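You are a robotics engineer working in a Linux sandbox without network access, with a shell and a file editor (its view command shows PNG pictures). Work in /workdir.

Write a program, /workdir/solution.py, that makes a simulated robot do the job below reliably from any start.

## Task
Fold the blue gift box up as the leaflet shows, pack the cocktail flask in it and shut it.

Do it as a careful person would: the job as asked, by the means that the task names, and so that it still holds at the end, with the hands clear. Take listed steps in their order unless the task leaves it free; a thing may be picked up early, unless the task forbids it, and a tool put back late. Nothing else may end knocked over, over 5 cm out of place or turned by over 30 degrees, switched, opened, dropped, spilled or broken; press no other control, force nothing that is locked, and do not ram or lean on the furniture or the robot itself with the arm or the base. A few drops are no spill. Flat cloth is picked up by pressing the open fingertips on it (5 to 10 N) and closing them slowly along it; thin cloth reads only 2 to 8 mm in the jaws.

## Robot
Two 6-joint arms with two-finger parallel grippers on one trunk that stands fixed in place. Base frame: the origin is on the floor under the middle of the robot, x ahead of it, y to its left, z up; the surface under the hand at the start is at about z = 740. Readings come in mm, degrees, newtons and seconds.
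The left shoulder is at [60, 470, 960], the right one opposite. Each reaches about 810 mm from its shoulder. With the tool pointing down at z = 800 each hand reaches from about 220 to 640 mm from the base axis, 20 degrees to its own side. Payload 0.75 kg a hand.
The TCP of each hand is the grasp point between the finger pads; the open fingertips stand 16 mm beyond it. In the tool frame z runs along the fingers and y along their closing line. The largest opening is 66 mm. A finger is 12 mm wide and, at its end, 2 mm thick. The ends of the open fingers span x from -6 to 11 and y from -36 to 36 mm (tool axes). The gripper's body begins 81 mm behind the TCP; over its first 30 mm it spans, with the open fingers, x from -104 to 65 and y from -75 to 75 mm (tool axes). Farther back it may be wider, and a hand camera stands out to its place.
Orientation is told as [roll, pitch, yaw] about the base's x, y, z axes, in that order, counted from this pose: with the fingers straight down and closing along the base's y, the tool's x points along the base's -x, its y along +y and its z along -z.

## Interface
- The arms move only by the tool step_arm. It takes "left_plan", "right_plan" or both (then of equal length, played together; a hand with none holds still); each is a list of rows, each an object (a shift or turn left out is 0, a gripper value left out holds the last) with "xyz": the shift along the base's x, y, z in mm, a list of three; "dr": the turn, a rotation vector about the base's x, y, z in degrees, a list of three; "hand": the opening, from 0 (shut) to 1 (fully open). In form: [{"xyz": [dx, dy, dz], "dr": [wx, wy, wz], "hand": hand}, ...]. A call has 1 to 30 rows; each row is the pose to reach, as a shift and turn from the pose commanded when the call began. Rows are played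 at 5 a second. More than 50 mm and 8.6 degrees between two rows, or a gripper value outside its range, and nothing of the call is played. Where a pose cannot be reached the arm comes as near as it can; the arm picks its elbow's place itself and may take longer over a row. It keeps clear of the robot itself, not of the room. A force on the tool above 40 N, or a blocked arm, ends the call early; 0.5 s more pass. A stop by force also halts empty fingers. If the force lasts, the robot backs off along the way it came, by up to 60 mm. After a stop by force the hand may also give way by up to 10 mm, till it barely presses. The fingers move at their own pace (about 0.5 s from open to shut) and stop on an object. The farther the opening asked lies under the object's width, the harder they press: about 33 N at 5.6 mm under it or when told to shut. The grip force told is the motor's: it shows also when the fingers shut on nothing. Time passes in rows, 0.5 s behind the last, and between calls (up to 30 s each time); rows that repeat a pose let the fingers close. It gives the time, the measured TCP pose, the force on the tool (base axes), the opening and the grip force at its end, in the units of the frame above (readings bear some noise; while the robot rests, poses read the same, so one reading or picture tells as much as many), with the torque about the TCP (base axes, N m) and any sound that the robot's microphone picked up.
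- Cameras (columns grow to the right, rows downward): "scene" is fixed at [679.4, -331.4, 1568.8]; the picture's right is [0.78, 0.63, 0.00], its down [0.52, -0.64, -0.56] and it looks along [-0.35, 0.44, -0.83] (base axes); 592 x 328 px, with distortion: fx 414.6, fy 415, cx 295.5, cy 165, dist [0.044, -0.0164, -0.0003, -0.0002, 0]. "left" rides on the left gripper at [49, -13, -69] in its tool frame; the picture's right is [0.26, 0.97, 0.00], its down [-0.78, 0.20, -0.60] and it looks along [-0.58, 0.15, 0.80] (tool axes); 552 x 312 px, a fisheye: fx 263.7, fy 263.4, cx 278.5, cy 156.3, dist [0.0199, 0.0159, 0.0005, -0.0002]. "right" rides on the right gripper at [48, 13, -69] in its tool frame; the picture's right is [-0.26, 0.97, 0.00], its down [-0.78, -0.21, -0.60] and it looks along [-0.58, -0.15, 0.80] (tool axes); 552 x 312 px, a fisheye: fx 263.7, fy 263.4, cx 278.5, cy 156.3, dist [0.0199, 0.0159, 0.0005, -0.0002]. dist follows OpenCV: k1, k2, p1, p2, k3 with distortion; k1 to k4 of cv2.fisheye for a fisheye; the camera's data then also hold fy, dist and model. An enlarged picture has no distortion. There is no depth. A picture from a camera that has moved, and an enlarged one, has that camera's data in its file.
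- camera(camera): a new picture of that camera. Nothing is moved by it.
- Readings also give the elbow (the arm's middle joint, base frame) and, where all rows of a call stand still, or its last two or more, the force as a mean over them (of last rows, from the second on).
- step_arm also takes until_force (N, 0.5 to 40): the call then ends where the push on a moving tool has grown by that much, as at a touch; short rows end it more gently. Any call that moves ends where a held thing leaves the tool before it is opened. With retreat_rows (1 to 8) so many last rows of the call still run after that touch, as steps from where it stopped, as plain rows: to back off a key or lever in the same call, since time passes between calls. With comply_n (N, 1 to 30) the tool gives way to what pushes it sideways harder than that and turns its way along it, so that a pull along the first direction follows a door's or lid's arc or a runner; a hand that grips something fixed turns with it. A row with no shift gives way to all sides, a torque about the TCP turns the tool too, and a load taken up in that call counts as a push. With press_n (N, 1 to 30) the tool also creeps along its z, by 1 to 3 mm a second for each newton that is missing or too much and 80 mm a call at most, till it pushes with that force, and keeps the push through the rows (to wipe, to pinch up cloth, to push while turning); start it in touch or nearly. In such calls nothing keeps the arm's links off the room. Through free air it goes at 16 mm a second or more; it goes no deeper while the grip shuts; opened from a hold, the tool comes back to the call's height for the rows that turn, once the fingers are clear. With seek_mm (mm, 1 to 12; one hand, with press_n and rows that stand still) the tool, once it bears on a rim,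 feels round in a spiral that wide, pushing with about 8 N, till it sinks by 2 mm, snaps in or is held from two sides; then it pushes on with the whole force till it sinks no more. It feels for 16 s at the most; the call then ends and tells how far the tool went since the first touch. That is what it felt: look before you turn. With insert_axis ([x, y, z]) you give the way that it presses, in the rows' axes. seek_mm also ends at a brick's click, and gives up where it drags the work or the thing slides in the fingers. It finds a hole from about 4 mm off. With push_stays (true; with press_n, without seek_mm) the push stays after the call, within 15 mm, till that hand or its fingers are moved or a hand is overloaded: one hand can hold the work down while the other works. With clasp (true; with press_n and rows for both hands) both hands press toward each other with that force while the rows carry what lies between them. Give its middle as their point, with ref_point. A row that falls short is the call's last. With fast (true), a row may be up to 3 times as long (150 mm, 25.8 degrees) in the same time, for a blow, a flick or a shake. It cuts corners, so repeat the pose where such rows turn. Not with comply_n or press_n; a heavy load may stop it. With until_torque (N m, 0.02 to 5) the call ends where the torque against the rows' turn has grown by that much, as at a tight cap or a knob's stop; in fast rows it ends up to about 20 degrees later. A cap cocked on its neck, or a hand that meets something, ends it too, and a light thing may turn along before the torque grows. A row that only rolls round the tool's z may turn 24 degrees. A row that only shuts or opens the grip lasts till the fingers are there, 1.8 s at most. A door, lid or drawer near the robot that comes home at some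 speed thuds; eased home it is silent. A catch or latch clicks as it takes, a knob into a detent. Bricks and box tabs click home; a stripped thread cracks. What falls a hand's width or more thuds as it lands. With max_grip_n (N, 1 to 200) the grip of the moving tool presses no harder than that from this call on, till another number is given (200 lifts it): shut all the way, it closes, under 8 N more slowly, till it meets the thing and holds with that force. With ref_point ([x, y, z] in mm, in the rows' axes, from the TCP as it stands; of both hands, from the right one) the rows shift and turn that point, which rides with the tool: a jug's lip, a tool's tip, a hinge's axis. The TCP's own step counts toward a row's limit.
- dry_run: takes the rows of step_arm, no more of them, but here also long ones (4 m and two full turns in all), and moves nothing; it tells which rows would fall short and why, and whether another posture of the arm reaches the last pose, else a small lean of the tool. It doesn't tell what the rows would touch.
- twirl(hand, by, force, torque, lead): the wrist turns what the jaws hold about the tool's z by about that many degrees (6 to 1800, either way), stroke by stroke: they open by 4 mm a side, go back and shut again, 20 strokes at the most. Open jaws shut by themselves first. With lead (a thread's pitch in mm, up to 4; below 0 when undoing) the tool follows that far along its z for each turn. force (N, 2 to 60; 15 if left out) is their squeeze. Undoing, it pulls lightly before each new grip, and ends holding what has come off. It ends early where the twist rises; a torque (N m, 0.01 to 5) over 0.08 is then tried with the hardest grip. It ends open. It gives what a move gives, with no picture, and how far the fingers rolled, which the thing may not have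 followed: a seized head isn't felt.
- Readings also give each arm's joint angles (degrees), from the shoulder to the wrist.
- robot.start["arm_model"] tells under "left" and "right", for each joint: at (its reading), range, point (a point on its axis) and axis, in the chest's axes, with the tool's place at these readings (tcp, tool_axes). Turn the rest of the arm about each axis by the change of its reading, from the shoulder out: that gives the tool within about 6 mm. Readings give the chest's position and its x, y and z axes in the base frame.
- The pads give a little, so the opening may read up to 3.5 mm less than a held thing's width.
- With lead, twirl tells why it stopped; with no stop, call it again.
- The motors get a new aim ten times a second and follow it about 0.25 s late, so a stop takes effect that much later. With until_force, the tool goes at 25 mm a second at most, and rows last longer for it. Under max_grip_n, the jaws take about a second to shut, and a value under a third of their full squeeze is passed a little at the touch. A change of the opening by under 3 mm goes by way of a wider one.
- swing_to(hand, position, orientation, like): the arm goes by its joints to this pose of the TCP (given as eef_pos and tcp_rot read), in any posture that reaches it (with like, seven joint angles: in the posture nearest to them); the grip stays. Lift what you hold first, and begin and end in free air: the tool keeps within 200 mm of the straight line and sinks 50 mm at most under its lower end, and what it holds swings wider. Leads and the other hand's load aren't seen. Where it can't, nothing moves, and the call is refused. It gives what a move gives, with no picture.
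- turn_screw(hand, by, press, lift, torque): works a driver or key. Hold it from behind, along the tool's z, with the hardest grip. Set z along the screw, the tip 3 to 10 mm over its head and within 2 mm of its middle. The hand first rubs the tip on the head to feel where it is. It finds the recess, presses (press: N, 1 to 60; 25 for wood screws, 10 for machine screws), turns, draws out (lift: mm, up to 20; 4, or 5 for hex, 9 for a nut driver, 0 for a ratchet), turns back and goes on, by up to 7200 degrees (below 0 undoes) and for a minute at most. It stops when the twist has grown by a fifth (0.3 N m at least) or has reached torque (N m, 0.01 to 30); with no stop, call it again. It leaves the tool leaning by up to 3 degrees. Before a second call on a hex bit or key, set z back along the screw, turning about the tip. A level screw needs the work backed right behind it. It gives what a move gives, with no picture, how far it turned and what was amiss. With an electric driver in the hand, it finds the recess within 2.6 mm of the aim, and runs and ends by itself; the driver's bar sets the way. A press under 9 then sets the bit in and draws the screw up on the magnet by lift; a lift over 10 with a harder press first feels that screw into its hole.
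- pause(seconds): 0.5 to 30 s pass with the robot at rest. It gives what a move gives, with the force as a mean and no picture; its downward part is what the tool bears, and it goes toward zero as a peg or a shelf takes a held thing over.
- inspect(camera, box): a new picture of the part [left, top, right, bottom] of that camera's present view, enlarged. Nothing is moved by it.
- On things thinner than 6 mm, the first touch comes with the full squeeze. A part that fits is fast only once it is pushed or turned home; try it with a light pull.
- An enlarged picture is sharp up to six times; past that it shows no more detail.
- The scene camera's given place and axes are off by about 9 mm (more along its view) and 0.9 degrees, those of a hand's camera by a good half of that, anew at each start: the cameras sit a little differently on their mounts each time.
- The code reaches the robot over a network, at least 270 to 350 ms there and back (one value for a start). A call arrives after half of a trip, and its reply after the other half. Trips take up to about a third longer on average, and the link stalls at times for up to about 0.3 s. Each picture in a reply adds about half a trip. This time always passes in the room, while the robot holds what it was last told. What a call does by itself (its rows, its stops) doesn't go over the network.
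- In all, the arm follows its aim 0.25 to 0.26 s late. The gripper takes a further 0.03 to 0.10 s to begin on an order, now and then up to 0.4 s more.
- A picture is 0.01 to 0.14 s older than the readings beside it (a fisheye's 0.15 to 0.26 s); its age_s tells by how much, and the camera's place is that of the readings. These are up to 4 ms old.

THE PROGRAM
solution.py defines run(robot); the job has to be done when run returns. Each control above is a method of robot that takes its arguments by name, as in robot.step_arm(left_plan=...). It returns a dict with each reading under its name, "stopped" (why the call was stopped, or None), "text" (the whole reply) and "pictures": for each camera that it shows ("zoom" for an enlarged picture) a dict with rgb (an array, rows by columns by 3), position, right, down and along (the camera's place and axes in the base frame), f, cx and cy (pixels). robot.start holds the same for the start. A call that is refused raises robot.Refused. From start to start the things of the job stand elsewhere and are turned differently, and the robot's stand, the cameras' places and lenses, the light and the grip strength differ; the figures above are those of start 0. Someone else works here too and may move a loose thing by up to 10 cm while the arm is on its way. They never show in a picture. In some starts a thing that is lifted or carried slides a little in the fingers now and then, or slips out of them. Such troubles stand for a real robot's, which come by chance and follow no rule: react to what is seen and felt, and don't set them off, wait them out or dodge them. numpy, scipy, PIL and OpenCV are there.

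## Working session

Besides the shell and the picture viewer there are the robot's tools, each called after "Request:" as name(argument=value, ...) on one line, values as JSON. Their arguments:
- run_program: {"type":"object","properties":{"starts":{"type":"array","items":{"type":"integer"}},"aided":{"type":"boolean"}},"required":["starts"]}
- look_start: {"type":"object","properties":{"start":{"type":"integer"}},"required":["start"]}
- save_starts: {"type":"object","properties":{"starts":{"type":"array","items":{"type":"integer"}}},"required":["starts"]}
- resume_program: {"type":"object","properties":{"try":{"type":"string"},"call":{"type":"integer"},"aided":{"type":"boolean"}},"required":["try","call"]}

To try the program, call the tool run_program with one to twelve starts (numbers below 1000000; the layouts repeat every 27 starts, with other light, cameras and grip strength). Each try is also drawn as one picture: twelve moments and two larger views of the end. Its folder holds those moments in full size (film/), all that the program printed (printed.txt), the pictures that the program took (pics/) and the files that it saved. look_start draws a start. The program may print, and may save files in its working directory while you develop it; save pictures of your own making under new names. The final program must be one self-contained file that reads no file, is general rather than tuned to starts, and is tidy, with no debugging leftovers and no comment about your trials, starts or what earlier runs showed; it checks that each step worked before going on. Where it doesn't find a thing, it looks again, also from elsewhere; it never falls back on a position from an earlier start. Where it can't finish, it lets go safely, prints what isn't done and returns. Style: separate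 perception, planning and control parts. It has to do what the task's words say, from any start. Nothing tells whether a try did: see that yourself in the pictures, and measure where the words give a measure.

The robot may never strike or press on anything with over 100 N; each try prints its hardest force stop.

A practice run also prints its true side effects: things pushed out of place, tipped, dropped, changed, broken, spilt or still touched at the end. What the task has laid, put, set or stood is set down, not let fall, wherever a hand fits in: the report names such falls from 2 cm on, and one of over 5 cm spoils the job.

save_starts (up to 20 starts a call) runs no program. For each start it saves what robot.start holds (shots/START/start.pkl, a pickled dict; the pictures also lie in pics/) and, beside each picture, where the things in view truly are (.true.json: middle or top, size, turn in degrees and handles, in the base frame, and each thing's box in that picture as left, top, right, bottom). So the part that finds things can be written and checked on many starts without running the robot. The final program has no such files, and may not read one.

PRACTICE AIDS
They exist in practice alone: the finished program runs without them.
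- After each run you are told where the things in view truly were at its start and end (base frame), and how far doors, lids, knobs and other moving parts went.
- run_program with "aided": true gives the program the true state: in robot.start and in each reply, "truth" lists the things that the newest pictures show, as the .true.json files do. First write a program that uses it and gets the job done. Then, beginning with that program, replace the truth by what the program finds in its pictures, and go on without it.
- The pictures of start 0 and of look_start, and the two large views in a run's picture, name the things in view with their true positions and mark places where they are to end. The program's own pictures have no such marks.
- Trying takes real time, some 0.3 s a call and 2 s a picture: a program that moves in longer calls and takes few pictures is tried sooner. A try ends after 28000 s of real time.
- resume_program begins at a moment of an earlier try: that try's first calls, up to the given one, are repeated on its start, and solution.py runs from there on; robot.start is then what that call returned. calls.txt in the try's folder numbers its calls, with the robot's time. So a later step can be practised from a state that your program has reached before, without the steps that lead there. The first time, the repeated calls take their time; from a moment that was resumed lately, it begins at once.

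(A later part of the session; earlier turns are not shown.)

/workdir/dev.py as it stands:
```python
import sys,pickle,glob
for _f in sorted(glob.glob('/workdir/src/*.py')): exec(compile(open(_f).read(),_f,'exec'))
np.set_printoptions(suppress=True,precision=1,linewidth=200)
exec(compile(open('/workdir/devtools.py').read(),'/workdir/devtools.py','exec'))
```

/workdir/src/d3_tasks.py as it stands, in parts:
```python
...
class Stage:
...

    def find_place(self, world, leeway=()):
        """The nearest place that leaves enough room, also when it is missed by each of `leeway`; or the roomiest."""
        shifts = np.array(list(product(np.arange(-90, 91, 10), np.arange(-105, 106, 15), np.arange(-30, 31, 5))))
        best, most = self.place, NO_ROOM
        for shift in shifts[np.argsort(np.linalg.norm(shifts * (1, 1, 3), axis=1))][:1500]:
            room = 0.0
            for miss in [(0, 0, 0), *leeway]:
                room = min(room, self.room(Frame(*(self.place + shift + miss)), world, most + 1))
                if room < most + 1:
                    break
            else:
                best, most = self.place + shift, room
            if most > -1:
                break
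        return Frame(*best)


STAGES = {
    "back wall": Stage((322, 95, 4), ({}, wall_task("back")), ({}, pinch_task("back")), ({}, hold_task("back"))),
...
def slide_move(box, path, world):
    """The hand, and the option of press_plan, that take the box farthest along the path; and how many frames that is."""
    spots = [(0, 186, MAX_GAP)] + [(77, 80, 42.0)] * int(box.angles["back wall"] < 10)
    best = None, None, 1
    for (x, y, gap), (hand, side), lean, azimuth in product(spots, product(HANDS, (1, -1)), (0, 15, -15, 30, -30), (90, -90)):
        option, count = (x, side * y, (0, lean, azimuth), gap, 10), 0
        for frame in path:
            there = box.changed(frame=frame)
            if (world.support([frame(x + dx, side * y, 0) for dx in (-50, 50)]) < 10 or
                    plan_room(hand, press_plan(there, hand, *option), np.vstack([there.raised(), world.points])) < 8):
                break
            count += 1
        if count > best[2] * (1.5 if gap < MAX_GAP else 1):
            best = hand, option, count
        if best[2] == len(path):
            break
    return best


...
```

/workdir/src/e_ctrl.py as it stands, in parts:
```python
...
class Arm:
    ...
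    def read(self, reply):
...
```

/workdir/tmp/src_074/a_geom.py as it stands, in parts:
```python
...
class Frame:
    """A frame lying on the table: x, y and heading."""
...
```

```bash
                self.look(TOUCHED, {ear: (18, 12)})
                if self.box.angles[ear] < 12:
                    continue
            self.fold_wall(wall)
            self.watch("left")
            self.look(PUSHED, {name: (78, 20), ear: (0, 15), "right %s ear" % wall: (0, 15), "lid": (None, 3), "back wall": (None, 4)}
                      | {name: (78, 20)})
            if self.box.angles[name] > 66:
                return
        raise Trouble("the %s did not stay up" % name)

    def place_box(self, name):
        """Slide the box until it lies well for this stage."""
        stage, target = STAGES[name], self.places[name]
        for attempt in range(7):
            if stage.room(self.box.frame, self.world) >= stage.room(target, self.world) - 1 - attempt:
                return
            path = slide_path(self.box, target, self.world)
            hand, option, count = slide_move(self.box, path, self.world)
            if hand is None:
                break
            self.watch(OTHER[hand], 520)
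            self.slide(hand, option, path[:count])
            self.watch(hand)
            self.look(PUSHED, {"back wall": (None, 4)} if self.box.angles["back wall"] > 10 else {})
        raise Trouble("the box could not be slid to a good place")

    def slide(self, hand, option, path):
        """Press two fingertips on the card and take the box along."""
        self.perform(Task(hand, press_plan, [option], enough=0))
        if np.abs(self.box.frame.params() - path[0].params()).max() < 15:
            ways = [press_plan(self.box.changed(frame=frame), hand, *option)[-1][1][0] for frame in path[1:]]
            self.move({hand: [Way(way.tip, way.axes, push=-10 * UP) for way in ways]}, step=15)
            self.rig.insist(hand, *self.arms[hand].goal, push=-8 * UP, most=14)
            self.move({hand: Way(*self.arms[hand].pose, push=-3 * UP, rest=True, rows=3)})
            self.box = self.box.changed(frame=path[-1])
            self.note("slid to %s" % path[-1].params(), hand)
        self.back_off(hand)

    def pinch_ear(self, wall, force=24.0):
        """Press one finger before the ear's crease, close the other on its edge and tilt the hand."""
        arm, steps = self.arms["left"], self.prepare(pinch_task(wall))
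        pinch = Pinch(self.box, "left", wall)
        way, inner = pinch.way, pinch.inner
        self.run("left", steps[:-1])
        self.move({"left": [way(2.3, inner, 4), way(2, inner, 2.5, rest=True), way(2, inner, 2.5, force=force, rest=True, rows=3)]}, step=4)
        self.move({"left": way(2, inner + 1, 2.5, 63, force, gap=40, rest=True, rows=5)}, max_grip_n=9)
        inner = pinch.along(arm)
        self.note("shut %.1f" % inner, "left")
        for lean in (3, 10, 18, 28, 40, pinch.tilt):
            self.move({"left": way(-lean, inner, 3, arm.gap - 0.5, force * (1 - lean / 150))}, swivel=2.5)
            self.note("tilt %d" % lean, "left")
            if arm.gap < 41:
                break
        span = arm.gap
        self.move({"left": [way(-lean, inner, 5, span, gap=span + 3.5, rows=2), way(-lean, inner, 14, span, gap=MAX_GAP),
                            way(-lean / 2, inner, 70, span)]}, max_grip_n=200)

    def fold_wall(self, wall):
        """The right hand holds the base down while the left raises the wall by its ear."""
        self.perform(hold_task(wall))
        self.attach("right")
        self.approach(wall_task(wall))
        steps = wall_plan(self.box, "left", wall)
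        self.run("left", steps[1:5])
        gripped = self.arms["left"].gap > 0.8
        if gripped:
            self.move({"left": steps[5][1]})
            self.box = self.box.changed({wall + " wall": 72})
        self.held = None
        self.back_off("right", 110)
        self.watch("right")
        if gripped:
            self.move({"left": steps[6][1]})
            self.note("over", "left")
            self.rig.call("pause", seconds=15)
            self.move({"left": steps[7][1]})
            self.move({"left": steps[8][1]})
        else:
            self.rig.grip("left", 45)
            self.run("left", steps[:1])

    # -- ears and side walls -------------------------------------------------
    def prepare_side(self, hand):
        """With the other hand on the front wall, fold this side's ears in and raise its flap."""
        self.take_front_wall(OTHER[hand], self.places[hand + " flap"])
        for wall in ("front", "back"):
            self.fold_ear(hand, wall)
        self.raise_flap(hand)
        if hand == "left":
            self.let_go()
            self.watch("right")
            self.look(TOUCHED, {"front wall": (None, 5), "back wall": (None, 4)})

    def take_front_wall(self, hand, target):
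        """Grip the front wall from above and carry the box to the target."""
        there, holding = self.box.changed(frame=target), front_hold_task(hand)
        task = front_grip_task(hand)
        task.options = sorted(task.options, key=lambda option: -min(holding.room(there, self.world.points, option, 4),
                                                                    task.room(self.box, self.world.points, option, 4)))[:1]
        self.perform(task)
        self.expect_grip(hand, 0.8, "the front wall")
        self.attach(hand)
        self.tilt_front_wall(76)
        self.carry_box(target)
        self.look(TOUCHED, {"back wall": (None, 5), **{"%s %s ear" % (OTHER[hand], wall): (None, 8) for wall in ("front", "back")}})

    def expect_grip(self, hand, least, what):
        if self.arms[hand].gap < least:
            raise Trouble("the %s hand missed %s" % (hand, what))

    def fold_ear(self, hand, wall):
        name = "%s %s ear" % (hand, wall)
        for _ in range(3):
            self.perform(ear_task(hand, wall))
            self.watch(hand, 280)
            self.look(TOUCHED, {name: (78, 15), "back wall": (None, 6)})
            if self.box.angles[name] > 66:
                return
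        raise Trouble("the %s did not stay in" % name)

    def raise_flap(self, hand):
        """Tip the box so that a finger gets under the side flap, raise the flap and crease it over the ears."""
        holder, names, left = self.held[0], flap_of(hand), hand == "left"
        for _ in range(3):
            steps = self.prepare(side_task(hand, SideFlap.raising))
            tipped = self.turned_hold(vec(0, -194 if left else 90, 0), (7 if left else -10, 0, 0), rows=3)
            self.move({holder: [self.holding(rows=2), tipped]})
            self.note("tipped", holder)
            self.run(hand, steps[:2])
            self.move({holder: [self.holding(rows=4), self.holding(push=-18 * UP, rows=2)], hand: steps[2][1]})
            self.run(hand, steps[3:])
            self.box = self.box.changed(flap_angles(hand, 48, 34, 15))
            self.watch(hand, 330, 125)
            self.look(TOUCHED, {names[0]: (48, 15), names[1]: (34, 12), names[2]: (15, 8), "back wall": (None, 6)})
            if self.box.angles[names[0]] > 30:
                return
        raise Trouble("the %s side did not stay up" % hand)

    def lock_sides(self):
        """Roll both inner walls in until their tabs click; the other hand holds the box meanwhile."""
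        steps = self.prepare(side_task("right", SideFlap.rolling))
        self.run("right", steps[:1])
        self.tilt_front_wall(93)
        self.let_go()
        self.box = self.box.changed({"front wall": 84})
        self.perform(draw_task("left"))
        self.box = self.box.changed({"back wall": 91})
        self.attach("left")
        self.roll_side("right", steps[1:])
        self.let_go()
        self.box = self.box.changed({"back wall": 87, "front wall": 87})
        self.watch("left")
        self.attach("right")
        self.look(TOUCHED, {"back wall": (87, 3), "lid": (None, 4)})
        self.carry_box(self.places["left roll"])
        self.look(TOUCHED, {name: (None, 5) for name in flap_of("left")[:2]})
        self.roll_side("left", self.prepare(side_task("left", SideFlap.rolling)))
        self.let_go(24)
        self.watch("right")
        self.attach("left")
        self.look(TOUCHED, {"back wall": (87, 3), "lid": (None, 4)})
        self.carry_box(self.places["lid"])
        self.let_go(24)
        self.watch("left")
        self.look(TOUCHED, {"back wall": (87, 3), "lid": (None, 4)})

    def roll_side(self, hand, steps):
        """Curl the raised flap over the ears, squeeze it and rock it downward until the tab clicks into its slot."""
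        frame, clicks = self.box.frame, self.rig.clicks
        self.run(hand, steps + [("shut", 0)])
        tip, axes = frame(frame.local(self.arms[hand].tip)[0], SIDE[hand] * 85, 16), steps[-1][1][-1].axes
        for force, lean in ROCKS:
            if self.rig.clicks > clicks:
                break
            self.move({hand: Way(tip, turn(frame.dir(SIDE[hand] * lean, 0, 0)) @ axes, push=-force * UP, rows=3)})
            self.note("rock %d %d" % (force, lean), hand)
        self.move({hand: Way(tip, axes, push=-12 * UP, rest=True, rows=2)})
        if self.rig.clicks == clicks:
            raise Trouble("the tab of the %s wall did not click" % hand)
        self.box = self.box.changed(flap_angles(hand, 90, 85, 95, 90, 90))

    # -- the lid -------------------------------------------------------------
    def fold_wings(self):
        for hand in HANDS[::-1]:
            name = hand + " lid wing"
            self.perform(side_grip_task(OTHER[hand]))
            self.expect_grip(OTHER[hand], 5, "the side wall")
            self.attach(OTHER[hand])
            self.carry_box(self.places["lid"])
            self.look(TOUCHED, {"back wall": (None, 3), "lid": (None, 4)})
            for _ in range(3):
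                self.fold_wing(hand)
                self.box = self.box.changed({name: 86})
                self.watch(hand, 330, 140)
                self.look(TOUCHED, {name: (86, 12), "back wall": (88, 3), "lid": (None, 4)})
                if self.box.angles[name] > 81:
                    break
            else:
                raise Trouble("the %s did not stay in" % name)
            self.let_go(30)
            self.watch(OTHER[hand])
            self.look()

    def fold_wing(self, hand, peak=170.0):
        """Push a wing of the lid round with the fingertips, well past the right angle."""
        arm, force = self.arms[hand], 2.0
        option = self.approach(wing_task(hand))
        wing = Wing(self.box, hand, *option)
        steps = wing.plan(peak)
        self.run(hand, steps[1:2])
        for angle in np.linspace(12, peak, 8):
            way, normal = wing.on(angle, force), wing.normal(angle)
            self.run(hand, [("wing", [way])])
            force = np.clip(force + 0.8 * (way.tip - arm.tip) @ normal * arm.stiffness(normal), 2.0, 6.0 if angle < 110 else 3.5)
        self.run(hand, steps[3:])

    def shut_lid(self):
        self.perform(tuck_task("left"))
        self.box = self.box.changed({"tuck flap": 55})
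        self.watch("left")
        self.look(TOUCHED, {"tuck flap": (55, 12), "back wall": (89, 3), "lid": (None, 5)})
        self.perform(lid_task("left"))
        self.box = self.box.changed({"lid": 88, "tuck flap": 90})
        self.watch("left")
        self.look(PUSHED, {"lid": (85, 15), "back wall": (90, 2)})
        if self.box.angles["lid"] + self.box.angles["back wall"] < 174:
            raise Trouble("the lid did not stay shut")


def run(robot):
    job = Job(robot)
    try:
        job.do()
    except (Trouble, robot.Refused) as trouble:
        print("Not done:", trouble)
E
cat > devtools.py <<'E'
import os,time,traceback,io,copy
L,R='left','right'
def tangles(r): return {t['name'][14:]:t['now'] for t in r.get('truth',[]) if 'now' in t}
def tthing(r,n):
    for t in r.get('truth',[]):
        if t['name']==n: return t
MID={'base':(0,0),'back wall':(77,0),'front wall':(-76.8,0),'lid':(152.3,0),'tuck flap':(224.3,0)}
for _n,_s in SIDE.items():
    for _k,_v in{'back ear':(75.6,107.15),'front ear':(-75.7,107.15),'inner wall':(0,170.9),'lid wing':(153.4,95.25),'outer wall':(0,114.05),'wall top':(0,142.9)}.items(): MID[_n+' '+_k]=(_v[0],_s*_v[1])
class TRUE: angles={};frame=None;tilt=0;flask=None;last={};out=None
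def absorb(r):
    TRUE.angles.update(tangles(r));t=tthing(r,'blue gift box');f=tthing(r,'cocktail flask')
    if f: TRUE.flask=f
    if not t: return
    TRUE.frame=Frame(*t['centre'][:2],wrap(t['yaw']+90));TRUE.tilt=t['tilt']
    T={t['name'][14:] or 'base':t['centre'] for t in r['truth'] if t['name'].startswith('blue') and 'centre' in t}
    b0=Box(Frame(0,0,0),TRUE.angles);ks=[k for k in T if k in MID]
    if len(ks)<4 or TRUE.tilt>2: return
    a=np.array([b0.place(k,(*MID[k],1.5))[:2] for k in ks]);b=np.array([T[k][:2] for k in ks],float)
    th=np.angle(((b-b.mean(0))@[1,1j]*np.conj((a-a.mean(0))@[1,1j])).sum())
    TRUE.frame=Frame(*(b.mean(0)-rot_z(th)[:2,:2]@a.mean(0)),np.degrees(th))
def tbox(): return Box(TRUE.frame,TRUE.angles)
def abbr(k): return ''.join(w[0] for w in k.split())
_take=Rig.take
def _dtake(g,r):
    absorb(r);g.t=r.get('t',getattr(g,'t',0));g.ncalls=getattr(g,'ncalls',-1)+1;return _take(g,r)
Rig.take=_dtake
def say(*a):
    if TRUE.out is None: TRUE.out=open('log.txt','a')
    print(*a,file=TRUE.out,flush=True)
def _note(j,t,h=None):
    g=j.rig;r=g.reply;F=TRUE.frame or j.box.frame;s=''
    if h: A=g.arms[h];s='%s %s e%s %.1f F%s g%.1f'%(h[0],F.local(A.tip).round(),F.local(A.tip)-F.local(A.goal[0]),np.linalg.norm(turn_of(A.pose[1]@A.goal[1].T)),(A.force@F.axes).round(),A.gap);s+=' Q%s'%np.degrees(A.q-A.q_goal).round() if np.abs(A.q-A.q_goal).max()>.1 else ''
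    now={abbr(k):round(v) for k,v in TRUE.angles.items()};ch=[]
    if TRUE.frame: now.update(x=round(F.origin[0]),y=round(F.origin[1]),h=round(F.heading),t=TRUE.tilt)
    for k,v in now.items():
        if abs(v-TRUE.last.get(k,0))>1: ch.append('%s=%d'%(k,v));TRUE.last[k]=v
    say('%d %s'%(g.ncalls,t),s,*ch,r.get('stopped') or '',*[l for l in r['text'].split('\n') if 'sound' in l or 'heard' in l or 'short' in l])
Worker.note=_note
_Shot=Shot.__init__
def _shot(s,camera,picture,arm=None):
    _Shot(s,camera,picture,arm);s.raw=dict(camera=camera,lens=s.view.lens,png=cv2.imencode('.png',picture['rgb'])[1],position=s.position,axes=s.axes,q=getattr(s,'q',None));s.view.raw=s.raw
Shot.__init__=_shot
def unraw(d):
    s=Shot(d['camera'],{**d['lens'],'rgb':cv2.imdecode(d['png'],1)});s.position,s.axes,s.q=d['position'],d['axes'],d['q'];s.view.rgb=cv2.imdecode(d['png'],1);return s
def pack(b): return b.frame.params(),dict(b.angles)
def unpack(p): return Box(Frame(*p[0]),p[1])
def diff(a,b,names=()):
    d=a.frame.params()-b.frame.params();d[2]=wrap(d[2]);return '%s '%d+' '.join('%s%+.0f'%(abbr(k),a.angles[k]-b.angles[k]) for k in PANELS if k in names or abs(a.angles[k]-b.angles[k])>12)
MODE=dict(truth=True)
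_views=Eyes.views
def _dviews(e,*a,**k):
    e.last=_views(e,*a,**k);return e.last
Eyes.views=_dviews
_find=Worker.find_box
def _dfind(j,guess,spread,doubts):
    t=time.process_time();mock=type(j.rig.robot).__name__=='Mock'
    if mock: return guess
    box=_find(j,guess,spread,doubts);T=tbox() if TRUE.frame else box
    pickle.dump(dict(shots=[v.raw for v in j.eyes.last],mounts=j.eyes.mounts.numbers,guess=pack(guess),spread=spread,doubts=doubts,true=pack(T),found=pack(box),tilt=TRUE.tilt,arms={h:(a.q+a.offset,a.gap) for h,a in j.arms.items()}),open('look_%03d.pkl'%j.rig.ncalls,'wb'))
    j.note('LOOK %s %s %.1fs'%(''.join(v.raw['camera'][0] for v in j.eyes.last),diff(box,T,doubts) if TRUE.frame else (box.frame.params(),{abbr(k):round(box.angles[k]) for k in doubts}),time.process_time()-t))
    return T if MODE['truth'] else box
Worker.find_box=_dfind
def _dcal(shots,box):
    pickle.dump(dict(shots=[s.raw for s in shots],box=pack(box),true=TRUE.frame and pack(tbox())),open('cal.pkl','wb'))
    r=calibrate(shots,box)
    if TRUE.frame: say('free cal',diff(r[1],tbox()),r[2],r[0].numbers)
    return calibrate(shots,tbox(),(.1,.1,.05)) if MODE['truth'] else r
Job.calibrate=staticmethod(_dcal)
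_ff=Job.find_flask
def _dff(j):
    if type(j.rig.robot).__name__=='Mock': return j.world.flask
    f=_ff(j);pickle.dump(dict(shots=[v.raw for v in j.eyes.last],mounts=j.eyes.mounts.numbers,true=TRUE.flask),open('flask_%03d.pkl'%j.rig.ncalls,'wb'))
    if TRUE.flask: d=f.params()-(*TRUE.flask['centre'][:2],TRUE.flask['yaw']);d[2]=wrap(d[2]);j.note('FLASK %s err %s'%(f.params(),d))
    return f
Job.find_flask=_dff
def state(j):
    return dict(arms={h:dict(vars(a)) for h,a in j.arms.items()},box=pack(j.box),held=j.held,places={k:p.params() for k,p in j.places.items()},mounts=j.eyes.mounts.numbers,first={k:s.raw for k,s in j.eyes.first.items()},
        world=(j.world.outline,j.world.leaflet.params(),j.world.flask and j.world.flask.params()),true=dict(TRUE.angles),n=j.rig.ncalls)
def checkpoint(name):
    f=getattr(Job,name)
    def g(j,*a):
        tag='_'.join([name,*[str(x) for x in a if isinstance(x,str)]])
        if j.box: pickle.dump(state(j),open('ck_%03d_%s.pkl'%(j.rig.ncalls,tag),'wb'))
        say('== %s call %d t=%.0f'%(tag,j.rig.ncalls,j.rig.t));TRUE.stage=tag;return f(j,*a)
    setattr(Job,name,g)
for _n in 'survey clear_table raise_wall prepare_side raise_flap lock_sides pack_flask fold_wings shut_lid'.split(): checkpoint(_n)
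def resume(robot,run,call):
    d=pickle.load(open(glob.glob('/workdir/runs/%s*/ck_%03d_*.pkl'%(run,call))[0],'rb'));j=Job.__new__(Job);TRUE.angles.update(d['true'])
    j.rig=Rig(robot);j.rig.ncalls=d['n'];j.arms,j.move=j.rig.arms,j.rig.move;j.eyes=Eyes.__new__(Eyes);j.eyes.rig=j.rig;j.eyes.mounts=Mounts(d['mounts']);j.eyes.first={k:unraw(v) for k,v in d['first'].items()}
    for h,a in j.arms.items(): vars(a).update(d['arms'][h])
    j.box,j.held,j.places=unpack(d['box']),d['held'],{k:Frame(*p) for k,p in d['places'].items()};w=d['world'];j.world=World(w[0],Frame(*w[1]),None if w[2] is None else Frame(*w[2]));return j
def attempt(f):
    t=time.time()
    try: f();r='DONE'
    except Exception as e: say(traceback.format_exc());r='%s: %s'%(type(e).__name__,e)
    say('END',r);print(getattr(TRUE,'stage',''),r,'%.0f s real'%(time.time()-t))
def why(hand,plan,box,other=None,bend=1,lim=6,skip=()):
    q=None;gap=0
    for name,ways in plan:
        for w in ways if isinstance(ways,list) else []:
            q=posture(hand,w.tip,w.axes,bend) if q is None else inverse(hand,w.tip,w.axes,q)
            if q is None: print(name,'unreachable');continue
            gap=gap if w.gap is None else w.gap;sh=Shape(hand,q,gap);d={abbr(k):sh.distance((lambda p:p[p[:,2]>748])(box.points([k]))) for k in PANELS if not any(u in k for u in skip)}
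            d['rob']=sh.distance_to_robot()-10;d['j']=joint_room(q)+3;d['tab']=sh.points[(sh.points-sh.tip)@sh.axes[:,2]<-30][:,2].min()-743
            if other: d['arm']=sh.distance_to_arm(other)
            if min(d.values())<lim: print('  ',name,{k:round(v) for k,v in d.items() if v<lim},np.degrees(q).round() if d['j']<lim else '')
E
cat > solution.py <<'E'
exec(open('/workdir/dev.py').read())
def run(robot):
    attempt(lambda:Job(robot).do())
E
python3 - <<'E'
s=open('/workdir/mock.py').read()
a=s.index("if __name__")
s=s[:a]+'''if __name__=='__main__':
    st=int(sys.argv[1]);d='/tmp/mock_start%d'%st;os.system('rm -rf '+d);os.makedirs(d,exist_ok=True);os.chdir(d)
    m=Mock(st);truth=m.start['truth'];LEAF=pickle.load(open('/workdir/tmp/leaf.pkl','rb'));m.reply0=m.reply
    def rep():
        r=m.reply0();r['truth']=[];return r
    m.reply=rep;j=Job(m);B=tbox();TRUE.frame=None;TRUE.angles={}
    Job.calibrate=staticmethod(lambda shots,box:(Mounts(),B,1.0))
    def fw(j,views):
        f=TRUE.flask;ff=Frame(*f['centre'][:2],f['yaw']);turned=LEAF[st][2]>-70
        j.world=World(np.array([[[120,146]],[[800,-424]],[[800,620]],[[120,620]]] if turned else [[[190,-480]],[[800,-480]],[[800,620]],[[190,620]]],'f4'),Frame(*LEAF[st]),ff)
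    Job.find_world=fw;Job.expect_grip=lambda *a:0;Job.has_flask=lambda *a:True;Job.flask_is_packed=lambda j:True
    _r=Worker.run
    def run_(j,hand,steps):
        _r(j,hand,steps);names=[n for n,_ in steps]
        if 'gripped' in names: j.arms[hand].gap=max(j.arms[hand].gap,2)
        if 'shut' in names: j.rig.clicks+=1
        if 'drawn' in names and j.world.flask and hand=='left' and j.box.angles['back wall']<5: f=j.world.flask;j.world=j.world.with_flask(Frame(f.origin[0]-35,f.origin[1]+25,f.heading-45))
    Worker.run=run_
    attempt(j.do);print('MOCK %d: %d calls %.0f s'%(st,m.n,m.t))
'''
open('/workdir/mock.py','w').write(s)
E
time python3 mock.py 9; tail -20 /tmp/mock_start9/log.txt
```

```text
shut_lid DONE 18 s real
MOCK 9: 349 calls 801 s
329 gripped l [ 57.  12. 166.] e[ 0. -0.  0.] 0.0 F[0. 0. 0.] g0.0 
330 half l [ 41.  17. 140.] e[ -5.    5.1 -19.5] 2.7 F[0. 0. 0.] g0.0 
331 folded l [ 49.  18. 128.] e[  0.1   5.8 -20.6] 3.3 F[0. 0. 0.] g0.0 
332 back l [ 46.  12. 160.] e[-0.1  0.1 -0.2] 0.0 F[0. 0. 0.] g0.0 
333 free l [ 46.  12. 160.] e[-0.1  0.1 -0.2] 0.0 F[0. 0. 0.] g26.0 
334 off l [  3.  36. 194.] e[-0.  0. -0.] 0.0 F[0. 0. 0.] g26.0 
335 (20,) room 5  
337 start l [ 59.  15. 212.] e[-0.  0.  0.] 0.0 F[0. 0. 0.] g47.5 
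338 near l [ 50.   2. 177.] e[ 0.  0. -0.] 0.0 F[0. 0. 0.] g47.5 
339 down l [ 17.   3. 136.] e[-0.   2.6 -5.7] 0.8 F[0. 0. 0.] g47.5 
340 down l [  6.   3. 114.] e[-0.2  3.2 -6.2] 0.9 F[0. 0. 0.] g47.5 
341 leaning l [-12.   2. 102.] e[-0.9  1.7 -3.5] 0.5 F[0. 0. 0.] g47.5 
342 leaning l [-25.   2.  83.] e[-1.2  1.9 -3.6] 0.6 F[0. 0. 0.] g47.5 
343 entering l [-29.   2.  71.] e[-0.9  1.8 -3.4] 0.5 F[0. 0. 0.] g47.5 
344 entered l [-31.   2.  60.] e[-0.9  1.6 -3.3] 0.5 F[0. 0. 0.] g47.5 
345 loose l [-38.   4.  61.] e[-2.4  4.4 -8. ] 1.2 F[0. 0. 0.] g47.5 
346 shut l [-40.   8.  46.] e[ -2.7   8.4 -14.2] 2.2 F[0. 0. 0.] g47.5 
347 held l [-40.   8.  46.] e[ -2.7   8.4 -14.2] 2.2 F[0. 0. 0.] g47.5 
348 off l [-25.  24. 129.] e[-0.1  0.1 -0.1] 0.0 F[0. 0. 0.] g47.5 
END DONE
real	0m18.491s
user	0m17.862s
sys	0m0.652s
```

```bash
cd /workdir && export OMP_NUM_THREADS=1 OPENBLAS_NUM_THREADS=1; for s in 7 13 25 4 5 19 10 11; do echo $s; done | xargs -P2 -I{} sh -c 'python3 mock.py {} | tr "\n" " "; echo; grep -h "room -\|^[0-9]* places" /tmp/mock_start{}/log.txt | cut -c1-220'
```

```text
shut_lid DONE 34 s real MOCK 13: 360 calls 875 s 
39 places [array([312., 110.,   9.]), array([425.,  47., -20.]), array([380.,  80.,   2.]), array([405.,  70.,   0.]), array([400.,  85.,   0.]), array([410.,  55.,   5.])]  
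94 ('back',) room -14  
164 ('back', (-20, 48, 180)) room -3  
188 (20, 90) room -2  
shut_lid DONE 41 s real MOCK 7: 328 calls 779 s 
39 places [array([332., 110., -11.]), array([435.,  77., -15.]), array([390.,  65.,   2.]), array([405.,  70.,   0.]), array([400.,  85.,   0.]), array([410.,  55.,   5.])]  
60 (-15, -35, (-15, -35, 150), 0, 25) room -6  
64 ('back',) room -8  
101 ('front',) room -1  
133 ('back', (-20, 48, 180)) room -3  
157 (20, 90) room -0  
shut_lid DONE 30 s real MOCK 4: 337 calls 793 s 
40 places [array([302., 155.,   9.]), array([435.,  92., -15.]), array([410.,  95.,  -3.]), array([405.,  70.,  -5.]), array([400.,  85.,   0.]), array([400.,  40.,   5.])]  
74 ('back',) room -0  
111 ('front',) room -4  
182 ('back', (-9, 47, -166)) room -4  
189 (-15, -20, 180) room -11  
shut_lid DONE 41 s real MOCK 25: 367 calls 864 s 
40 places [array([342., 110.,  -6.]), array([435.,  77., -15.]), array([400.,  65.,   2.]), array([405.,  70.,   0.]), array([400.,  85.,   0.]), array([410.,  55.,   5.])]  
88 (-15, -35, (-15, -25, 150), 0, 25) room -4  
92 ('back',) room -3  
172 ('back', (-15, 48, 180)) room -2  
shut_lid DONE 16 s real MOCK 5: 328 calls 789 s 
40 places [array([322.,  95.,   4.]), array([475., 107., -10.]), array([410.,  95.,  -3.]), array([405.,  70.,   0.]), array([400.,  85.,   0.]), array([410.,  55.,   5.])]  
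179 (-10, -24, 180) room -7  
raise_wall_front Trouble: the box could not be slid to a good place 29 s real MOCK 19: 82 calls 195 s 
24 places [array([302., 125.,   9.]), array([435.,  62., -15.]), array([390.,  80.,   2.]), array([405.,  70.,   0.]), array([400.,  85.,   0.]), array([410.,  55.,   5.])]  
69 ('back',) room -7  
shut_lid DONE 27 s real MOCK 10: 349 calls 824 s 
39 places [array([342., 110.,  -1.]), array([485.,  62., -15.]), array([400.,  95.,  -3.]), array([405.,  70.,   0.]), array([400.,  85.,   0.]), array([410.,  55.,   5.])]  
154 ('back', (-20, 48, 180)) room -3  
161 (-15, -20, 180) room -0  
178 (20, 90) room -1  
shut_lid DONE 33 s real MOCK 11: 349 calls 817 s 
39 places [array([352.,  95.,  -6.]), array([435.,  62., -15.]), array([390.,  65.,   2.]), array([405.,  70.,   0.]), array([400.,  85.,   0.]), array([410.,  55.,   5.])]  
84 ('back',) room -10  
117 (0, -35, (-25, -35, 90), 0, 25) room -0  
154 ('back', (-20, 48, 180)) room -3  
178 (20, 90) room -0  
```

```bash
cd /workdir && python3 - <<'E'
p='src/d3_tasks.py';s=open(p).read()
a=s.index('    def find_place');b=s.index('STAGES = {')
s=s[:a]+'''    def find_place(self, world, misses=()):
        """A near place that leaves enough room, also when it is missed by each of `misses`."""
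        shifts = np.array(list(product(np.arange(-90, 91, 10), np.arange(-105, 106, 15), np.arange(-30, 31, 5))))
        costs = 0.07 * np.linalg.norm(shifts * (1, 1, 3), axis=1)
        best, most = self.place, NO_ROOM
        for i in np.argsort(costs):
            room = 0.0
            for miss in [(0, 0, 0), *misses]:
                if room - costs[i] > most:
                    room = min(room, self.room(Frame(*(self.place + shifts[i] + miss)), world, most + costs[i]))
            if room - costs[i] > most:
                best, most = self.place + shifts[i], room - costs[i]
        return Frame(*best)


'''+s[b:]
s=s.replace("(0, 15, -15, 30, -30), (90, -90)):\n        option, count = (x, side * y, (0, lean, azimuth), gap, 10), 0","(0, 15, -15, 30, -30, -42), (90, -90)):\n        option, count = (x, side * y, (0, lean, azimuth), gap, 10), 0")
s=s.replace("world.points])) < 8):","world.points])) < 3):")
open(p,'w').write(s)
E
export OMP_NUM_THREADS=1 OPENBLAS_NUM_THREADS=1; for s in 19 5 10 14; do echo $s; done | xargs -P2 -I{} sh -c 'python3 mock.py {} | tr "\n" " "; echo; grep -h "slid to\|^[0-9]* places" /tmp/mock_start{}/log.txt | cut -c1-220'
```

```text
shut_lid DONE 18 s real MOCK 5: 328 calls 791 s 
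40 places [array([322.,  95.,   4.]), array([475., 107., -10.]), array([410.,  95.,  -3.]), array([405.,  70.,   0.]), array([400.,  85.,   0.]), array([410.,  55.,   5.])]  
49 slid to [322.  95.   4.] l [   1. -186.    4.] e[ 0.1  0.1 -0.1] 0.1 F[0. 0. 0.] g66.0 
86 slid to [475. 107. -10.] l [  1. 186.   5.] e[0. 0. 0.] 0.0 F[0. 0. 0.] g66.0 
shut_lid DONE 38 s real MOCK 19: 334 calls 783 s 
24 places [array([302., 125.,   9.]), array([435.,  62., -15.]), array([400.,  80.,   7.]), array([405.,  70.,   0.]), array([400.,  85.,   0.]), array([410.,  55.,   5.])]  
43 slid to [272.8 187.8  27.7] l [   0. -186.    4.] e[0. 0. 0.] 0.0 F[0. 0. 0.] g66.0 
54 slid to [302. 125.   9.] l [77. 80.  5.] e[0. 0. 0.] 0.0 F[0. 0. 0.] g42.0 
91 slid to [435.  62. -15.] l [  1. 185.   5.] e[-0.2 -0.3 -0.1] 0.1 F[0. 0. 0.] g66.0 
shut_lid DONE 25 s real MOCK 10: 349 calls 824 s 
39 places [array([342., 110.,  -1.]), array([485.,  62., -15.]), array([410.,  80.,  -3.]), array([405.,  70.,   0.]), array([400.,  85.,   0.]), array([410.,  55.,   5.])]  
69 slid to [342. 110.  -1.] l [77. 80.  5.] e[0. 0. 0.] 0.0 F[0. 0. 0.] g42.0 
106 slid to [485.  62. -15.] l [  0. 186.   4.] e[0. 0. 0.] 0.0 F[0. 0. 0.] g66.0 
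clear_table Trouble: the flask could not be brought to a good place 30 s real MOCK 14: 89 calls 195 s 
40 places [array([332., 110.,  -1.]), array([435.,  77., -15.]), array([390.,  80.,   2.]), array([405.,  70.,   0.]), array([400.,  85.,   0.]), array([410.,  55.,   5.])]  
```

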